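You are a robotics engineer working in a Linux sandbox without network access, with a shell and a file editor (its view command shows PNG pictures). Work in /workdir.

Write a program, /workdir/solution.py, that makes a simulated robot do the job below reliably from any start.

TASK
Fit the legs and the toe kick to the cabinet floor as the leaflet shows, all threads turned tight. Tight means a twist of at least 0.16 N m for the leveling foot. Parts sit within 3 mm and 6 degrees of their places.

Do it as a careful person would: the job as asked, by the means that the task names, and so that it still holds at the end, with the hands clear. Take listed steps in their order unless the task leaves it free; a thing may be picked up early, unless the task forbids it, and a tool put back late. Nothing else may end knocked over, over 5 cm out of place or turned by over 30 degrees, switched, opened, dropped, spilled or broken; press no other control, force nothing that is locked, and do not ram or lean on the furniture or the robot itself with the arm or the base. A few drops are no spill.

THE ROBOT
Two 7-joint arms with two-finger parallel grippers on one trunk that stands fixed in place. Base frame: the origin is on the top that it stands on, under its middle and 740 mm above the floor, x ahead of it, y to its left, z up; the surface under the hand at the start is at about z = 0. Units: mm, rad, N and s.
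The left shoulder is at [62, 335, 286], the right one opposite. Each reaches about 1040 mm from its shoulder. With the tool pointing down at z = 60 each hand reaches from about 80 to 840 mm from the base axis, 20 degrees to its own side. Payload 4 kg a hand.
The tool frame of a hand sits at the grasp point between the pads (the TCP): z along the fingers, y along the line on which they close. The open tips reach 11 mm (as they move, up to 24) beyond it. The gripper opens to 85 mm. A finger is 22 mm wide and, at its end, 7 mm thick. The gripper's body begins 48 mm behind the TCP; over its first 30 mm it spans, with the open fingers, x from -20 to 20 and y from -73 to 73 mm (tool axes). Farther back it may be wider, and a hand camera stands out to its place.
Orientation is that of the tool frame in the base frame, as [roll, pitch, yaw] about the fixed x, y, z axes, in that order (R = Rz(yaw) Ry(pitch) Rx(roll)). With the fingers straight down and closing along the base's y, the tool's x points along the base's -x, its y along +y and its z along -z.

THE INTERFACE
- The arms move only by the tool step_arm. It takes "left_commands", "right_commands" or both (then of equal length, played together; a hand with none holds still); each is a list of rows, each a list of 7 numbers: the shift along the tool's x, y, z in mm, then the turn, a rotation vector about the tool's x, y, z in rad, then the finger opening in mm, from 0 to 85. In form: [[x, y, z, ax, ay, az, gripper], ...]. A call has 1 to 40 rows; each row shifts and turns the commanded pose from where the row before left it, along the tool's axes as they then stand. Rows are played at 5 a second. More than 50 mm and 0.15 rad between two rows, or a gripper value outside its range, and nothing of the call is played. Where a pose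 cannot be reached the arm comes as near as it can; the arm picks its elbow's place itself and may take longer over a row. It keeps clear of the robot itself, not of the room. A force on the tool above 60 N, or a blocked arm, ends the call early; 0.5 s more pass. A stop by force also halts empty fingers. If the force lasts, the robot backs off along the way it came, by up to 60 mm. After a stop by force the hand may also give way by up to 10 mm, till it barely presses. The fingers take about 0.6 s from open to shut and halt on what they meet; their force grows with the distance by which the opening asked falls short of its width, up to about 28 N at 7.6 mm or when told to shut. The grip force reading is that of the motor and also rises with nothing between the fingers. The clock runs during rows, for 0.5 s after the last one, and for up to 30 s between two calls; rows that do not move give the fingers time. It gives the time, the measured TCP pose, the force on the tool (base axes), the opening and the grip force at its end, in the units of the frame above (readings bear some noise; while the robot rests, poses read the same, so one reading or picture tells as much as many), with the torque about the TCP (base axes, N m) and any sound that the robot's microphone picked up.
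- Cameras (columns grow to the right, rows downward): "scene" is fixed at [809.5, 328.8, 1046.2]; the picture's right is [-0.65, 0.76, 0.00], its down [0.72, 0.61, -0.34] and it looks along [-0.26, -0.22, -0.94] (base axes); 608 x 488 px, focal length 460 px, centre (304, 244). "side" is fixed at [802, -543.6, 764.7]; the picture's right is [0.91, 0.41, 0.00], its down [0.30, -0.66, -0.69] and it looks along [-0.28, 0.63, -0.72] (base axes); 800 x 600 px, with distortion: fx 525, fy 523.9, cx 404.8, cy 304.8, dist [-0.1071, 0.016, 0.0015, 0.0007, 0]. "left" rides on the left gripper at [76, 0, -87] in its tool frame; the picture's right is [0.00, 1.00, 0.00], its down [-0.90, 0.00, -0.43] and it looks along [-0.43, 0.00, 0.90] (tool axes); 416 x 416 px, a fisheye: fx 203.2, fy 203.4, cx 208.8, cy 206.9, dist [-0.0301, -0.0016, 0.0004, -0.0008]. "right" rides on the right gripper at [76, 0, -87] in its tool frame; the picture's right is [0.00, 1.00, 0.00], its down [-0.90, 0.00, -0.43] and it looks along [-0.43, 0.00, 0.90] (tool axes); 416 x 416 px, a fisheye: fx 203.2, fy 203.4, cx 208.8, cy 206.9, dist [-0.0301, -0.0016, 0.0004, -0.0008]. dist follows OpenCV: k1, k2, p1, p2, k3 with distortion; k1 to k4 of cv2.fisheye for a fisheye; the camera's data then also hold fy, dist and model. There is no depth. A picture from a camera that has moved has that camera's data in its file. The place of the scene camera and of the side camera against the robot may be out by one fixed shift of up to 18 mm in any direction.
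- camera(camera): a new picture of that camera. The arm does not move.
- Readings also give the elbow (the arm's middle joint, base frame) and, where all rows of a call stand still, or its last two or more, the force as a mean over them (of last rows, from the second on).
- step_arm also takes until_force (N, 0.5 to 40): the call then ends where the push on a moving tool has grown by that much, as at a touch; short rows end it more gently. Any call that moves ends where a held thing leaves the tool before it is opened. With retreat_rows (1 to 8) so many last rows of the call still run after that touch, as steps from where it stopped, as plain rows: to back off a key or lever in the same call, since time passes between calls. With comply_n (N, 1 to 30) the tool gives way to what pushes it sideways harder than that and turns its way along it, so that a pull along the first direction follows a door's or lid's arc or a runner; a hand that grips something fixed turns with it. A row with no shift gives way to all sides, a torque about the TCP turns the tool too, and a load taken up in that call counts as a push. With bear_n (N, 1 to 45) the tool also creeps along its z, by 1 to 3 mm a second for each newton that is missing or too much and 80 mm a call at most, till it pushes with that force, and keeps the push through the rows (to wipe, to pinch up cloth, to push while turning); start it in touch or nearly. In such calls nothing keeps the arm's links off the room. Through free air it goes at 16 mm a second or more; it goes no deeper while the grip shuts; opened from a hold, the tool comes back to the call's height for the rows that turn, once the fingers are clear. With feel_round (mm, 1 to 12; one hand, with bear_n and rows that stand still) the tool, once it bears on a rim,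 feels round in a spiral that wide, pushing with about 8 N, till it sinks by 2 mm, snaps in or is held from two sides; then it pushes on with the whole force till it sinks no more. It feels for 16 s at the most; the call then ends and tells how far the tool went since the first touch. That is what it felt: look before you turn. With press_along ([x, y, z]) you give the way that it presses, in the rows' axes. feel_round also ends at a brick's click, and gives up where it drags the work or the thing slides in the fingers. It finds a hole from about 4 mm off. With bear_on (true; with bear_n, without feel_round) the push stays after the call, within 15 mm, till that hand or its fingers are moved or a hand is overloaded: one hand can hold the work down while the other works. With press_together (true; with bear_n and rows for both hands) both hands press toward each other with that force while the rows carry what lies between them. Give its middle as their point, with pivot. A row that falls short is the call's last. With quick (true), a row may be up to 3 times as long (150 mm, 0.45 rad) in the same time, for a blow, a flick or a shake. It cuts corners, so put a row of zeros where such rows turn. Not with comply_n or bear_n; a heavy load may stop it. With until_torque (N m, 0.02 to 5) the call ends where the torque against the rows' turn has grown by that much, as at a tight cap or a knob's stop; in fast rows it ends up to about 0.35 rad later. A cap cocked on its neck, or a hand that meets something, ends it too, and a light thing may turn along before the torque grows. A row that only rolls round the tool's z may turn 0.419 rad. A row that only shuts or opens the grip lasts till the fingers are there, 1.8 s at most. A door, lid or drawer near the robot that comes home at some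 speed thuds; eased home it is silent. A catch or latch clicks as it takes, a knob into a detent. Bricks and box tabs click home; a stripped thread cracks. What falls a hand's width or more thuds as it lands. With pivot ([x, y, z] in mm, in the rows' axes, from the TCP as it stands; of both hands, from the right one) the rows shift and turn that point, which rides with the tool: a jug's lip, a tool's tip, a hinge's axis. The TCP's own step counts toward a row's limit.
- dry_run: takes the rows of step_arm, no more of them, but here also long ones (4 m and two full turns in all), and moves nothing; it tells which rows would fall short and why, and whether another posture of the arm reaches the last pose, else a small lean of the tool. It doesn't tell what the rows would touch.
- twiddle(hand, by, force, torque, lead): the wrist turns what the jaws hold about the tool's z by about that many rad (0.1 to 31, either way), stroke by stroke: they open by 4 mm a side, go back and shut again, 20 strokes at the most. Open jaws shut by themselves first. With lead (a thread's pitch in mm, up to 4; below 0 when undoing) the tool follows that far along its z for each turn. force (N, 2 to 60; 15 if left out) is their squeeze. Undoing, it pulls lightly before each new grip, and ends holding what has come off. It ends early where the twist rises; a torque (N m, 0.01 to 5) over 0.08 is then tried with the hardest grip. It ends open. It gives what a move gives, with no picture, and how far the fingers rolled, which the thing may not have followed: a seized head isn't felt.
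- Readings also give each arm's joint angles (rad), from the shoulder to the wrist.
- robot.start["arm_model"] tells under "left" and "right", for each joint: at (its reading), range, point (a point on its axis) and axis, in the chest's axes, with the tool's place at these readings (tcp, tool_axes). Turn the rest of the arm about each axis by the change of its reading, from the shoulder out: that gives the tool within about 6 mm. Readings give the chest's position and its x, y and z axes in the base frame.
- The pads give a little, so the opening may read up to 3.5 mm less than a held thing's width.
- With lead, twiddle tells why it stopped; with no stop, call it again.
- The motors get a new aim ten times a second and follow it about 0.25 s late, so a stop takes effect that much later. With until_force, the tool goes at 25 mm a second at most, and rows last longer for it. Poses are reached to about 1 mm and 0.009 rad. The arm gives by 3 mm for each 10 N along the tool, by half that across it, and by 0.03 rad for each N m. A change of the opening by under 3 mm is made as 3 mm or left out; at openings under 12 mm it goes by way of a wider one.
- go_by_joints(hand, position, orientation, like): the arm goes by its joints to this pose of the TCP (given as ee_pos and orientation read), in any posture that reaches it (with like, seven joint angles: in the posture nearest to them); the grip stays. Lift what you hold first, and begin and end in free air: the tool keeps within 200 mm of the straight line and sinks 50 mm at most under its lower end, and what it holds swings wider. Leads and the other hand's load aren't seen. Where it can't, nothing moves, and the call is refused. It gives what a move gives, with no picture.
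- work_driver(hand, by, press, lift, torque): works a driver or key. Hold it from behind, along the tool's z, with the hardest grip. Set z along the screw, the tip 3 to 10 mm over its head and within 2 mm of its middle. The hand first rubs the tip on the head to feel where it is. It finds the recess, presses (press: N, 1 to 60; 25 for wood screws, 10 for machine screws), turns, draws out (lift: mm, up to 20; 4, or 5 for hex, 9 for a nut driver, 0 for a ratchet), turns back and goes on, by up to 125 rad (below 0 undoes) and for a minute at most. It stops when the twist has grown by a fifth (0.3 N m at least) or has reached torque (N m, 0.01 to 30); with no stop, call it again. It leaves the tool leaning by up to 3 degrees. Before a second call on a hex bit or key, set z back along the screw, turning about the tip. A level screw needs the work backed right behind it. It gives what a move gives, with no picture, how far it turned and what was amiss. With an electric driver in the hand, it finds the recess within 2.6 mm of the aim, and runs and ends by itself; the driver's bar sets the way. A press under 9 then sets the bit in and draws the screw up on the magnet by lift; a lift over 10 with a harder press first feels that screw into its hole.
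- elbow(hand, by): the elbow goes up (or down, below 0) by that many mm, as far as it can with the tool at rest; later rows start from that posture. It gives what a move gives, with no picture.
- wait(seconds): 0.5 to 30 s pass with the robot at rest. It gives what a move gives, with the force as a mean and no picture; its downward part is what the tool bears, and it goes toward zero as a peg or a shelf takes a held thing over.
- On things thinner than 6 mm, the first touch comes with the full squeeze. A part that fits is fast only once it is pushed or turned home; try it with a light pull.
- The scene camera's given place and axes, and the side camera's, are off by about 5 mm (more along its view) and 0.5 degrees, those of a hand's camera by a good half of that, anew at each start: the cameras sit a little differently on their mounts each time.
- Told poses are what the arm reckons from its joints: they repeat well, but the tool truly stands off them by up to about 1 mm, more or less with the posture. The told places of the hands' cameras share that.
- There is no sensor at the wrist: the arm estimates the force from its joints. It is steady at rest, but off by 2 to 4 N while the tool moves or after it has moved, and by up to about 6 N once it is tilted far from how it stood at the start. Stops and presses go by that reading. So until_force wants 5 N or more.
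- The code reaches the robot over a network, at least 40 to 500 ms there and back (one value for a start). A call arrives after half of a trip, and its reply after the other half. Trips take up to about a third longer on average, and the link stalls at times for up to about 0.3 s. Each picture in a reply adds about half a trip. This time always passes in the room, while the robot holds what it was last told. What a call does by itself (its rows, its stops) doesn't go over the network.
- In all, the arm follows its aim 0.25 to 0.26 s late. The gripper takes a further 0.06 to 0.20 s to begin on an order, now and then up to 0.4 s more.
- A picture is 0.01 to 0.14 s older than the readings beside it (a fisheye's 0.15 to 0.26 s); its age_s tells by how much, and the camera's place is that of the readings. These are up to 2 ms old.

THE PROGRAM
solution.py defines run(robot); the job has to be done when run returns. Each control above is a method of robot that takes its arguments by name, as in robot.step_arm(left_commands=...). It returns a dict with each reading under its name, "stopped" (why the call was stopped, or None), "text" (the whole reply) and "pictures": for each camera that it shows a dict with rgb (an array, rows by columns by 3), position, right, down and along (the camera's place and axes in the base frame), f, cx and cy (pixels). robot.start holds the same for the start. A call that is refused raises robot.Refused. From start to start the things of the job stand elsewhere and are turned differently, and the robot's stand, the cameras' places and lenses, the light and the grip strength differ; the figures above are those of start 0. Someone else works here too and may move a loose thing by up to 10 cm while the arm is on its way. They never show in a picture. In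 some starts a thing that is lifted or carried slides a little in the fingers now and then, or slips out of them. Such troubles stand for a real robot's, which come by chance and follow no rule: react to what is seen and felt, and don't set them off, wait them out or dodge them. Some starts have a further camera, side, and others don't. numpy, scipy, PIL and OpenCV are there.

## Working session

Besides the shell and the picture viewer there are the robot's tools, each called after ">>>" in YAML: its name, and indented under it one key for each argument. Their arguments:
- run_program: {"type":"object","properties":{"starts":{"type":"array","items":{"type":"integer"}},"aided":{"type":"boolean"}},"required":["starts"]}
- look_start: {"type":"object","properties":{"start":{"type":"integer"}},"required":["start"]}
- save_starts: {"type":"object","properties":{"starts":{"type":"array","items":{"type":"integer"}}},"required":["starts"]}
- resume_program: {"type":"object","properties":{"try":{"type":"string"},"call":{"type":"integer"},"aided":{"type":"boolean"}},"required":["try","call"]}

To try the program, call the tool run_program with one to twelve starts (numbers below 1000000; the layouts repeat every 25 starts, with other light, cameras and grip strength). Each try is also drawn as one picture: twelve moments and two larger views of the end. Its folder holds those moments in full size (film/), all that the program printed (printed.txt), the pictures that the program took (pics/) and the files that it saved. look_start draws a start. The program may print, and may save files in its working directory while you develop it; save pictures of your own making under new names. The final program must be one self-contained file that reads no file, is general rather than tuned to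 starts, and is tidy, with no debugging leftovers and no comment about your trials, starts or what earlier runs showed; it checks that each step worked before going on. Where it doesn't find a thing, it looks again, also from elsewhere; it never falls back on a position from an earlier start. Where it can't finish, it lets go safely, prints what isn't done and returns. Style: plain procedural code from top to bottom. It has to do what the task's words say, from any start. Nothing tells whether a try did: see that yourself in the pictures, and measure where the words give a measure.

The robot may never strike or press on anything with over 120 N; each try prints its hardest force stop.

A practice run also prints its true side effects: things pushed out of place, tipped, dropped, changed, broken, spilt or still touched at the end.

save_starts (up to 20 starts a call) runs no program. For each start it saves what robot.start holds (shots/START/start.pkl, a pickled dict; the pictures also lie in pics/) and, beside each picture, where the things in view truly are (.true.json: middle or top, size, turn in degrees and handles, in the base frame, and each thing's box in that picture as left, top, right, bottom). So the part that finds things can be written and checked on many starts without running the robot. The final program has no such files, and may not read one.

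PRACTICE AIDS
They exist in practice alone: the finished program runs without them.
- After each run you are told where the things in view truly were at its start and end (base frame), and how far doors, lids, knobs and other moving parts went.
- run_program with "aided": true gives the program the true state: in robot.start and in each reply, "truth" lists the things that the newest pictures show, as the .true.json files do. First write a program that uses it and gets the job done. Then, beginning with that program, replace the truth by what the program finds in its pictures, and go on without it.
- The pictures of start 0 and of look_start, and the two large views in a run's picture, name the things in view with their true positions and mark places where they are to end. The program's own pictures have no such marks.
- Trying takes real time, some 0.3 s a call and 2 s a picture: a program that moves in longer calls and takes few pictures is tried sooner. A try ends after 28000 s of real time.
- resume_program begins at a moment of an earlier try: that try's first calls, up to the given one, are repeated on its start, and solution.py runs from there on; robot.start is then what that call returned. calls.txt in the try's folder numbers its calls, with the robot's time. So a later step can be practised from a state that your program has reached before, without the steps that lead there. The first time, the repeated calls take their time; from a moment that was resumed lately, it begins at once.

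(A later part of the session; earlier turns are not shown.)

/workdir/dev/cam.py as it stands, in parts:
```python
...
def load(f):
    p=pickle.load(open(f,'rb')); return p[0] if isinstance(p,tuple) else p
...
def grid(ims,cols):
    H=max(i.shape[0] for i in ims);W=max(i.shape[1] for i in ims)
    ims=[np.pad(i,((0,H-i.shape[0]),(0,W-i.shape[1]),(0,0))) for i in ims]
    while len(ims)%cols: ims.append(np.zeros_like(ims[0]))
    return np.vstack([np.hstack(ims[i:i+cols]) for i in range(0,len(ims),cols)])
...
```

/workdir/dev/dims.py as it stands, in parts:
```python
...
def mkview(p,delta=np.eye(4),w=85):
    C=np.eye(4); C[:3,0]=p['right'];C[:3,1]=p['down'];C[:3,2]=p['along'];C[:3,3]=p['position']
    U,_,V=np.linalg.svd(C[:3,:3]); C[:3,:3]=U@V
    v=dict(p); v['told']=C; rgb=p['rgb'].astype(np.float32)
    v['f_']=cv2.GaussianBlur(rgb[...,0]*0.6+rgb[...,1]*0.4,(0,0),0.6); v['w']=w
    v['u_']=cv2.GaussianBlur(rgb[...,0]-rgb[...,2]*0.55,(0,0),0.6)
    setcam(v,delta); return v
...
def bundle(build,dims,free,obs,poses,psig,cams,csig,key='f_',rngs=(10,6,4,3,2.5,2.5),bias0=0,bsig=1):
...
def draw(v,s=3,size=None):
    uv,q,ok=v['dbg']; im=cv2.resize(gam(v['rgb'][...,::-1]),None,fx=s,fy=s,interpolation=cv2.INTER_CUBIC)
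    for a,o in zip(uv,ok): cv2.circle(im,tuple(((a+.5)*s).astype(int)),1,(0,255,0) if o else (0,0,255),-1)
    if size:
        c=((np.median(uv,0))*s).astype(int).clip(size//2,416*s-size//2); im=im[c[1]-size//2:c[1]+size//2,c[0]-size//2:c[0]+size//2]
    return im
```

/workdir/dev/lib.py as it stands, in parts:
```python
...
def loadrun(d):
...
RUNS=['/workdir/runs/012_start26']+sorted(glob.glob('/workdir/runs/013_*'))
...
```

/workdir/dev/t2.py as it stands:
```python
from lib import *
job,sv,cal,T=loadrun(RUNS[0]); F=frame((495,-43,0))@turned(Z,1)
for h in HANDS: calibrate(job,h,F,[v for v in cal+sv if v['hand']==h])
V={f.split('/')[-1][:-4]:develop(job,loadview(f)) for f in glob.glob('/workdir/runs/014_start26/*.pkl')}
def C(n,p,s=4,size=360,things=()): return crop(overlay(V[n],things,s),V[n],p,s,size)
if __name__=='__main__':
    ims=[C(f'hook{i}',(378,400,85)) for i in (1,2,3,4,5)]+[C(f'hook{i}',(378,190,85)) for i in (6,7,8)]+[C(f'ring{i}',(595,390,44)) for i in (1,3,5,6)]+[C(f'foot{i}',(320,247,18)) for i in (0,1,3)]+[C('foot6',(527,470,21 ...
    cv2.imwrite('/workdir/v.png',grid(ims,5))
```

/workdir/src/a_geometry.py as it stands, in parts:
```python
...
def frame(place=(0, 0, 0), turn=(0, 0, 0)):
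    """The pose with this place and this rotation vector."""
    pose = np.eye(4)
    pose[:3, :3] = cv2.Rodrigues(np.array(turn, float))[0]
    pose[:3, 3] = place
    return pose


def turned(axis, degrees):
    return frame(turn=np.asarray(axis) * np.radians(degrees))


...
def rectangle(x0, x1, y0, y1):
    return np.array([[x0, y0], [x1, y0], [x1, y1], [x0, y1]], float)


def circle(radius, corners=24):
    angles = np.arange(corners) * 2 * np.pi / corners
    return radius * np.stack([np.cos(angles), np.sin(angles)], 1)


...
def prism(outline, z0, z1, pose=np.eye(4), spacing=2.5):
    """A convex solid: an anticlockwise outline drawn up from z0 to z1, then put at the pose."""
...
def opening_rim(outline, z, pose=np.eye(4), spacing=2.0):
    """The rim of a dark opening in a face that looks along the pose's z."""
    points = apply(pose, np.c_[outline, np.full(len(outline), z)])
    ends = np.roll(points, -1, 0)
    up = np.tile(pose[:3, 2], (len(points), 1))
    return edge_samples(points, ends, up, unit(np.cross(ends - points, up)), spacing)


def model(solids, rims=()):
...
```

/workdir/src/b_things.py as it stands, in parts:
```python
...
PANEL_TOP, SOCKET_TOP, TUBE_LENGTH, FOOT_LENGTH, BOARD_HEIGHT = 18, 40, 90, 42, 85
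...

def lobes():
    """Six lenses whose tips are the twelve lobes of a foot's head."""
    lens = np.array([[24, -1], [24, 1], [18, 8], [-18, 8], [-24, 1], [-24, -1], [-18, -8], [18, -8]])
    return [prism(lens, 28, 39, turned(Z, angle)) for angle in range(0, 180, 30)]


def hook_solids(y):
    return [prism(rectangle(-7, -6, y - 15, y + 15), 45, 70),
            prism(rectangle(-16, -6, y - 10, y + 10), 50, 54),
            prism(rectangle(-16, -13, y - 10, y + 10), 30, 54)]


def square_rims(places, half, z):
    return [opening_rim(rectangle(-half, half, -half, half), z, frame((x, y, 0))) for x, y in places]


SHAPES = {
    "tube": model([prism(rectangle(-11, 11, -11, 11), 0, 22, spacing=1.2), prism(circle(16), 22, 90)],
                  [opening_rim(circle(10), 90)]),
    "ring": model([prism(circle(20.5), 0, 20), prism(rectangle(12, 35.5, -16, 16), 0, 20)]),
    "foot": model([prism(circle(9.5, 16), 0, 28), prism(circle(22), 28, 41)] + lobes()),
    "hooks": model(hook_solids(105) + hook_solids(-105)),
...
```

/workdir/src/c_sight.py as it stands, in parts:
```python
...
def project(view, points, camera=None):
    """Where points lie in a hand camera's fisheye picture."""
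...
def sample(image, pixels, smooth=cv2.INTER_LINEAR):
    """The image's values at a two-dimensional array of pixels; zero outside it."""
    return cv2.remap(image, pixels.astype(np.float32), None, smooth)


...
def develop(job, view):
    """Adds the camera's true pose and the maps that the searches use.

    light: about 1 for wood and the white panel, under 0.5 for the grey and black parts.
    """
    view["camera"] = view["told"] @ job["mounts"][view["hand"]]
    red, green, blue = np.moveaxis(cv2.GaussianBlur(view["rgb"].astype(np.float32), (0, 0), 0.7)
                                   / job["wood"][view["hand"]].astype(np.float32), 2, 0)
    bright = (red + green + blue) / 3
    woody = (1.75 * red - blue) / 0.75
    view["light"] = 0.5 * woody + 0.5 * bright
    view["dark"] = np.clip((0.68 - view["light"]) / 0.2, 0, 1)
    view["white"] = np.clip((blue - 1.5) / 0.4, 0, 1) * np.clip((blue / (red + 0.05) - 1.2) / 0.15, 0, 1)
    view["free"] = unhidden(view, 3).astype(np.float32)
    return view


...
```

View /workdir/v.png

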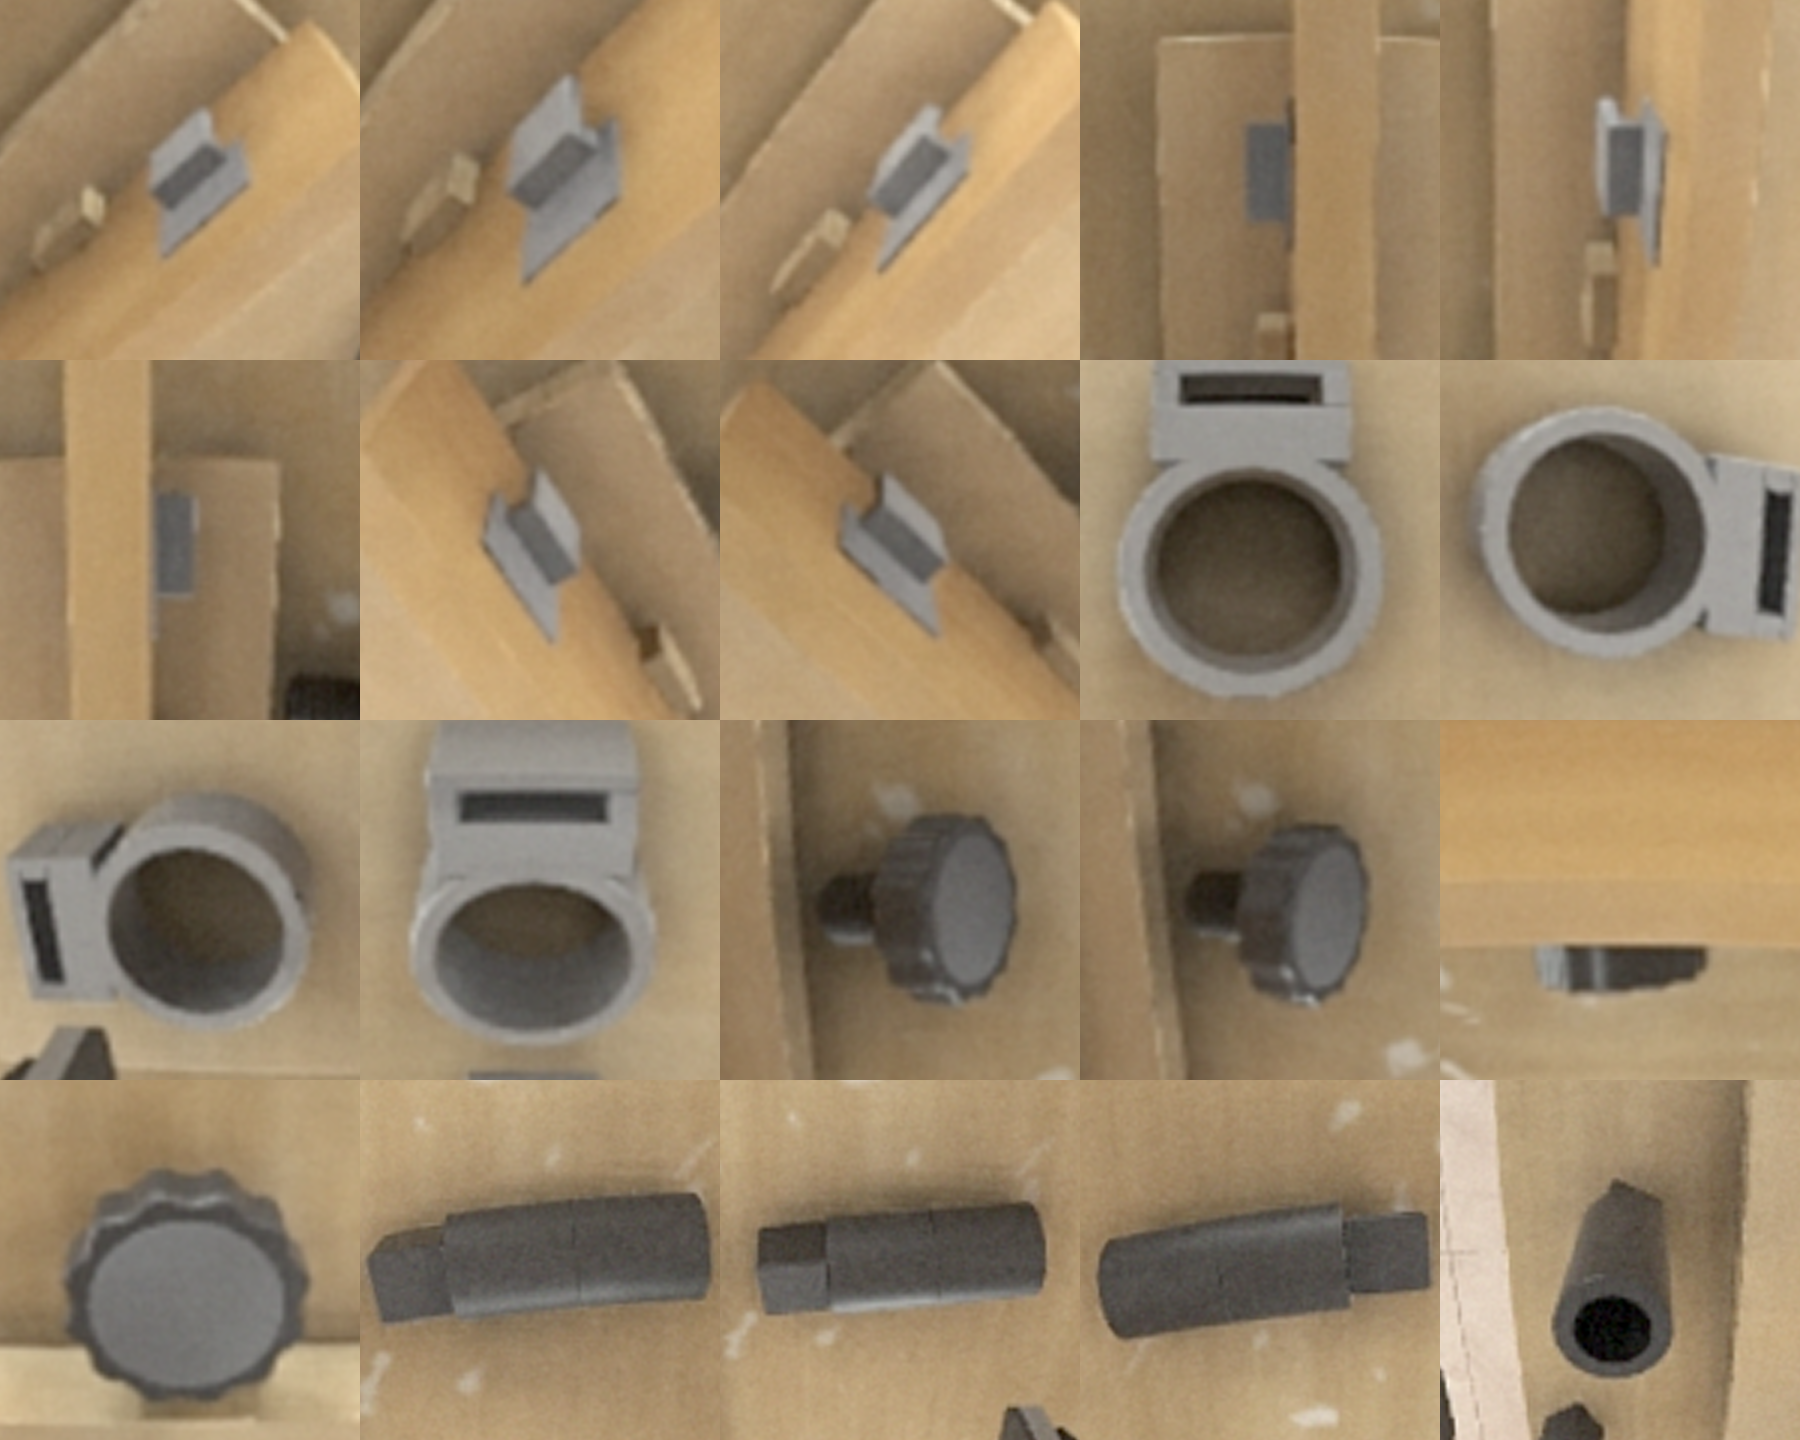

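```bash
cd /workdir/dev; cat > d2.py <<'E'
import t2
from dims import *
M=t2.job['mounts']
def V(n,k=None):
    p=load(f'/workdir/runs/014_start26/{n}.pkl'); v=mkview(p); rgb=p['rgb'].astype(np.float32)
    v['c_']=cv2.GaussianBlur(rgb[...,0]-rgb[...,2]*1.0,(0,0),0.6); return v
tiny=[1e-3]*3+[1e-5]*3
def hooks(d):
    S=[]
    for y in(d['y'],-d['y']):
        S+=[prism(rectangle(-d['px'],-6,y-d['pw'],y+d['pw']),d['p0'],d['p1'],spacing=1.1),prism(rectangle(-d['x1'],-6,y-d['tw'],y+d['tw']),d['b0'],d['b1'],spacing=1.1),prism(rectangle(-d['x1'],-d['x0'],y-d['tw'],y+d['tw']),d['t0'],d['b1'],spacing=1.1)]
    return model(S)
d=dict(y=105,px=7.2,pw=15.1,p0=45.1,p1=70.1,x1=16.1,x0=13.1,tw=10.1,b0=50.1,b1=55.1,t0=30.1)
vs=[V(f'hook{i}') for i in (1,2,3,5,7,8)]
d,P,C,b=bundle(hooks,d,[k for k in d if k not in()],[(v,0,0) for v in vs],[frame((390,295,34))],[1,1,1e-3,1e-5,1e-5,.01],[M['left']],tiny,key='c_',rngs=(10,10,10,8,8,6,6,4,4,3,2.5,2.5),bsig=.01)
ims=[draw(v,4,360) for v in vs]
def ring(d): return model([prism(circle(d['r'],32),0,d['h']),prism(rectangle(d['x0'],d['x1'],-d['w'],d['w']),0,d['h'])],[opening_rim(rectangle(d['s0'],d['s1'],-d['sw'],d['sw']),d['h']),opening_rim(circle(d['ri'],32),d['h'])])
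d=dict(r=20.5,h=20.1,x0=17,x1=35.6,w=16.1,s0=27.1,s1=32,sw=11.1,ri=16.7)
vs=[V(f'ring{i}') for i in (1,3,4,5,6)]
bundle(ring,d,['r','h','x0','x1','w'],[(v,0,0) for v in vs],[frame((590.5,390,34))],[2,2,1e-3,1e-5,1e-5,.03],[M['left']],tiny,key='c_',rngs=(6,4,4,3,2.5,2.5),bsig=.01)
ims+=[draw(v,4,360) for v in vs[:2]]
def ring2(d): return model([prism(circle(1,4),-9,-8)],[opening_rim(rectangle(d['s0'],d['s1'],-d['sw'],d['sw']),d['h'],spacing=1.1),opening_rim(circle(d['ri'],32),d['h'])])
bundle(ring2,d,['s0','s1','sw','ri'],[(v,0,0) for v in vs],[frame((590.5,390,34))],[2,2,2,1e-5,1e-5,.03],[M['left']],tiny,key='f_',rngs=(6,4,4,3,2.5,2.5),bsig=.01)
ims+=[draw(v,4,360) for v in vs[:2]]
def tube(d): return model([prism(rectangle(-d['t'],d['t'],-d['t'],d['t']),0,d['z'],spacing=1.2),prism(circle(d['r']),d['z'],d['L'])],[opening_rim(circle(d['ri']),d['L'])])
d=dict(t=11.1,z=22.1,r=16,L=90.1,ri=10)
vs=[V(f'tube{i}') for i in (1,2,3,4,6,7,8,9)]
P0=frame((329,-394,16))@turned(Z,6+180)@turned(Y,90)@turned(Z,30)@frame((0,0,-45))
best=max(((t2.fit('tube',P0@turned(Z,a),[t2.V[f'tube{i}'] for i in (1,2,3,4)],[5,5,5,10,10,10],reaches=(9,7,5,4,3,2.5))[::-1]) for a in range(0,90,15)),key=lambda x:x[0]); print(best[0])
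bundle(tube,d,list(d),[(v,int(i>3),0) for i,v in enumerate(vs)],[best[1],frame((649.6,-337.6,0))@turned(Z,153)],[2,2,2,.02,.02,.1],[M['right']],tiny,rngs=(6,4,4,3,2.5,2.5),bsig=.01)
ims+=[draw(v,3,360) for v in vs[1:6:2]]
def foot(d):
    a=d['R']; w=d['w']; lens=np.array([[a,-w],[a,w],[d['v'],5.5],[-d['v'],5.5],[-a,w],[-a,-w],[-d['v'],-5.5],[d['v'],-5.5]])
    return model([prism(circle(d['s'],16),0,30.1),prism(circle(d['c']),d['z0']+1,d['L'])]+[prism(lens,d['z0'],d['z1'],turned(Z,k),spacing=1.3) for k in range(0,180,30)])
d=dict(R=24,w=1.01,v=21,s=9.5,c=19.5,z0=28.1,z1=40,L=42)
vs=[V(f'foot{i}') for i in (0,1,2,5,6,7)]
best=max(((t2.fit('foot',frame((320,247,22))@turned(Z,163)@turned(Y,62)@turned(Z,a)@frame((0,0,-27)),[t2.V[f'foot{i}'] for i in (0,1,2)],[5,5,5,10,10,10],reaches=(9,7,5,4,3,2.5))[::-1]) for a in range(0,30,6)),key=lambda x:x[0]); print(best[0])
b2=max(((t2.fit('foot',frame((527,470.5,0))@turned(Z,a),[t2.V[f'foot{i}'] for i in (5,6,7)],[2,2,.1,.1,.1,10])[::-1]) for a in range(0,30,6)),key=lambda x:x[0]); print(b2[0])
bundle(foot,d,['R','v','s','z0','z1','c'],[(v,int(i>2),0) for i,v in enumerate(vs)],[best[1],b2[1]],[2,2,2,.03,.03,.1],[M['left']],tiny,key='u_',rngs=(6,4,4,3,2.5,2.5),bsig=.01)
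ims+=[draw(v,4,360) for v in vs]
cv2.imwrite('/workdir/v.png',grid(ims,5))
E
python3 d2.py
```

```text
n 775 mad 0.199 bias 0.0 {'y': (105.49, 0.18), 'px': (7.64, 0.21), 'pw': (13.44, 0.15), 'p0': (41.8, 0.74), 'p1': (66.65, 0.46), 'x1': (15.32, 0.17), 'x0': (11.56, 0.25), 'tw': (9.21, 0.18), 'b0': (44.03, 1.14), 'b1': (51.35, 0.68), 't0': (27.52, 0.7)}
 pose [389.83 296.6   34.  ] 0.03 0.0
 cam [-1.69  2.52  1.64] [0.21 0.39 0.12]
n 344 mad 0.369 bias -0.0 {'r': (20.55, 0.09), 'h': (20.12, 0.26), 'x0': (17.77, 0.41), 'x1': (35.28, 0.21), 'w': (15.11, 0.1)}
 pose [590.38 391.77  34.  ] 0.09 0.0
 cam [-1.69  2.52  1.64] [0.21 0.39 0.12]
n 461 mad 0.21 bias -0.0 {'s0': (27.03, 0.12), 's1': (32.38, 0.12), 'sw': (10.69, 0.13), 'ri': (16.44, 0.06)}
 pose [590.22 391.74  34.33] -0.02 0.0
 cam [-1.69  2.52  1.64] [0.21 0.39 0.12]
0.74950504
n 1013 mad 0.192 bias -0.0 {'t': (10.62, 0.07), 'z': (22.28, 0.34), 'r': (15.74, 0.05), 'L': (90.03, 0.21), 'ri': (10.32, 0.07)}
 pose [ 374.53 -390.52   15.03] -76.19 89.91
 pose [ 649.91 -338.65    0.8 ] 152.84 0.25
 cam [ 1.99  0.72 -6.88] [0.08 0.44 0.08]
0.48952812
0.22794302
n 744 mad 0.197 bias 0.0 {'R': (24.53, 0.08), 'v': (22.0, 0.14), 's': (9.23, 0.36), 'z0': (28.96, 0.62), 'z1': (40.86, 0.48), 'c': (21.75, 0.8)}
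 pose [337.49 250.14   7.79] -170.25 60.18
 pose [527.51 472.15   0.98] 12.53 0.25
 cam [-1.69  2.52  1.64] [0.21 0.39 0.12]
```

View /workdir/v.png

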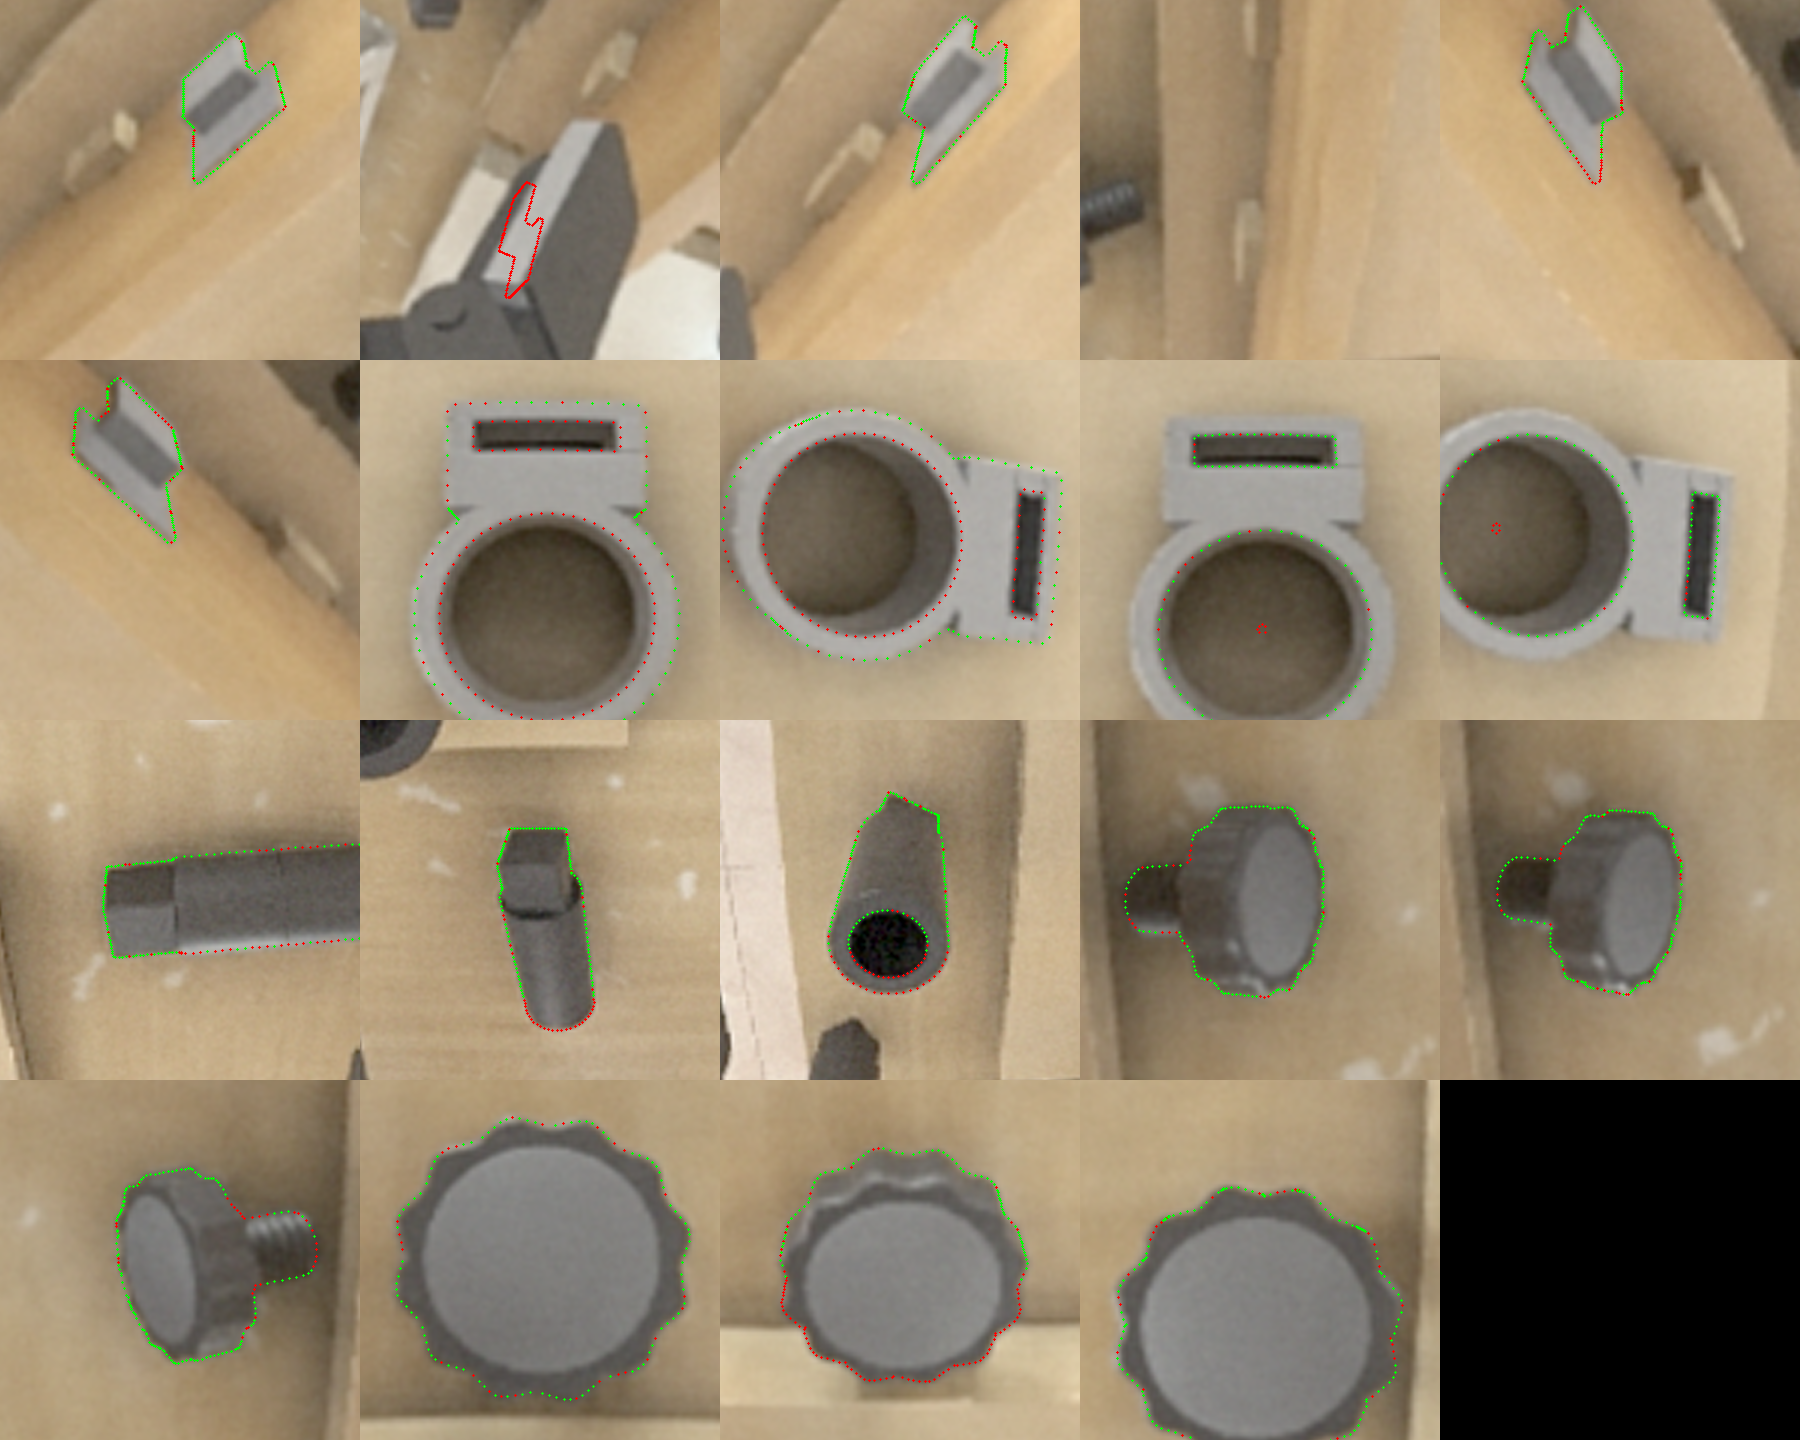

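```bash
cd /workdir; python3 - <<'E'
s=open('src/b_things.py').read()
a=s.index('def lobes'); b=s.index('def square_rims')
s=s[:a]+'''def lobes():
    """Six pointed bars whose ends are the twelve lobes of a foot's head."""
    half = np.array([[21.8, -5.5], [24.3, -1], [24.3, 1], [21.8, 5.5]])
    return [prism(np.vstack([half, -half]), 28.5, 41.3, turned(Z, angle)) for angle in range(0, 180, 30)]


def hook_solids(y):
    """Plate, bridge and tongue."""
    return [prism(rectangle(-7.6, -6, y - 13.5, y + 13.5), 42, 66.5, spacing=1.5),
            prism(rectangle(-15.5, -6, y - 9.2, y + 9.2), 43, 51.4, spacing=1.5),
            prism(rectangle(-15.5, -11.9, y - 9.2, y + 9.2), 27.5, 51.4, spacing=1.5)]


'''+s[s.index('SHAPES = {'):]
s=s.replace('''model([prism(rectangle(-11, 11, -11, 11), 0, 22, spacing=1.2), prism(circle(16), 22, 90)],
                  [opening_rim(circle(10), 90)])''','''model([prism(rectangle(-10.8, 10.8, -10.8, 10.8), 0, 22, spacing=1.2),
                   prism(circle(15.9), 22, TUBE_LENGTH)], [opening_rim(circle(10.3), TUBE_LENGTH)])''')
s=s.replace('prism(rectangle(12, 35.5, -16, 16), 0, 20)','prism(rectangle(17.5, 35.4, -15.1, 15.1), 0, 20)')
s=s.replace('prism(circle(9.5, 16), 0, 28), prism(circle(22), 28, 41)]','prism(circle(9.4, 16), 0, 29), prism(circle(19.5, 12), 29, FOOT_LENGTH)]')
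open('src/b_things.py','w').write(s)
s=open('src/c_sight.py').read()
s=s.replace('''    view["free"] =''','''    view["orange"] = np.clip((red / (blue + 0.02) - 1.08) / 0.12, 0, 1) * np.clip(bright / 0.2 - 2.5, 0, 1)
    view["free"] =''')
open('src/c_sight.py','w').write(s)
E
cat > src/d_search.py <<'E'


# ---------------------------------------------------------------- searching the table

CELL = 5
TABLE = np.stack(np.meshgrid(np.arange(40, 801, CELL), np.arange(-680, 681, CELL), indexing="ij"), -1)


def layer(views, key, height, cells=TABLE):
    """A map of the level at that height: the mean of what the views show there, and their number."""
    points = np.dstack([cells, np.full(cells.shape[:2], height)]).astype(np.float32)
    total = weights = count = 0
    for view in views:
        pixels = project(view, points)
        offset = view["camera"][:3, 3] - points
        free = sample(view["free"], pixels)
        weight = free * offset[..., 2] ** 2 / (offset * offset).sum(-1)
        total, weights, count = total + weight * sample(view[key], pixels), weights + weight, count + free
    return total / (weights + 1e-3), count
E
cd dev; cat > t3.py <<'E'
from lib import *
ims=[]
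for d in RUNS[:2]+RUNS[4:5]:
    job,sv,cal,T=loadrun(d)
    t=time.time()
    L=[layer(sv,k,z)[0] for k,z in(('light',34),('light',20),('orange',90),('white',18),('white',100),('dark',30))]; print(time.time()-t)
    L[0]=L[0]-.4;L[1]=L[1]-.4
    ims+=[cv2.resize(np.dstack([np.clip(l.T[::-1],0,1)*255]*3).astype(np.uint8),None,fx=1.8,fy=1.8) for l in L]
    ims.append(np.dstack([sv[3]['orange']*255]*3).astype(np.uint8)[:,60:335])
cv2.imwrite('/workdir/v.png',grid(ims,7))
E
python3 t3.py
```

```text
0.7520396709442139
0.6697933673858643
0.4921867847442627
```

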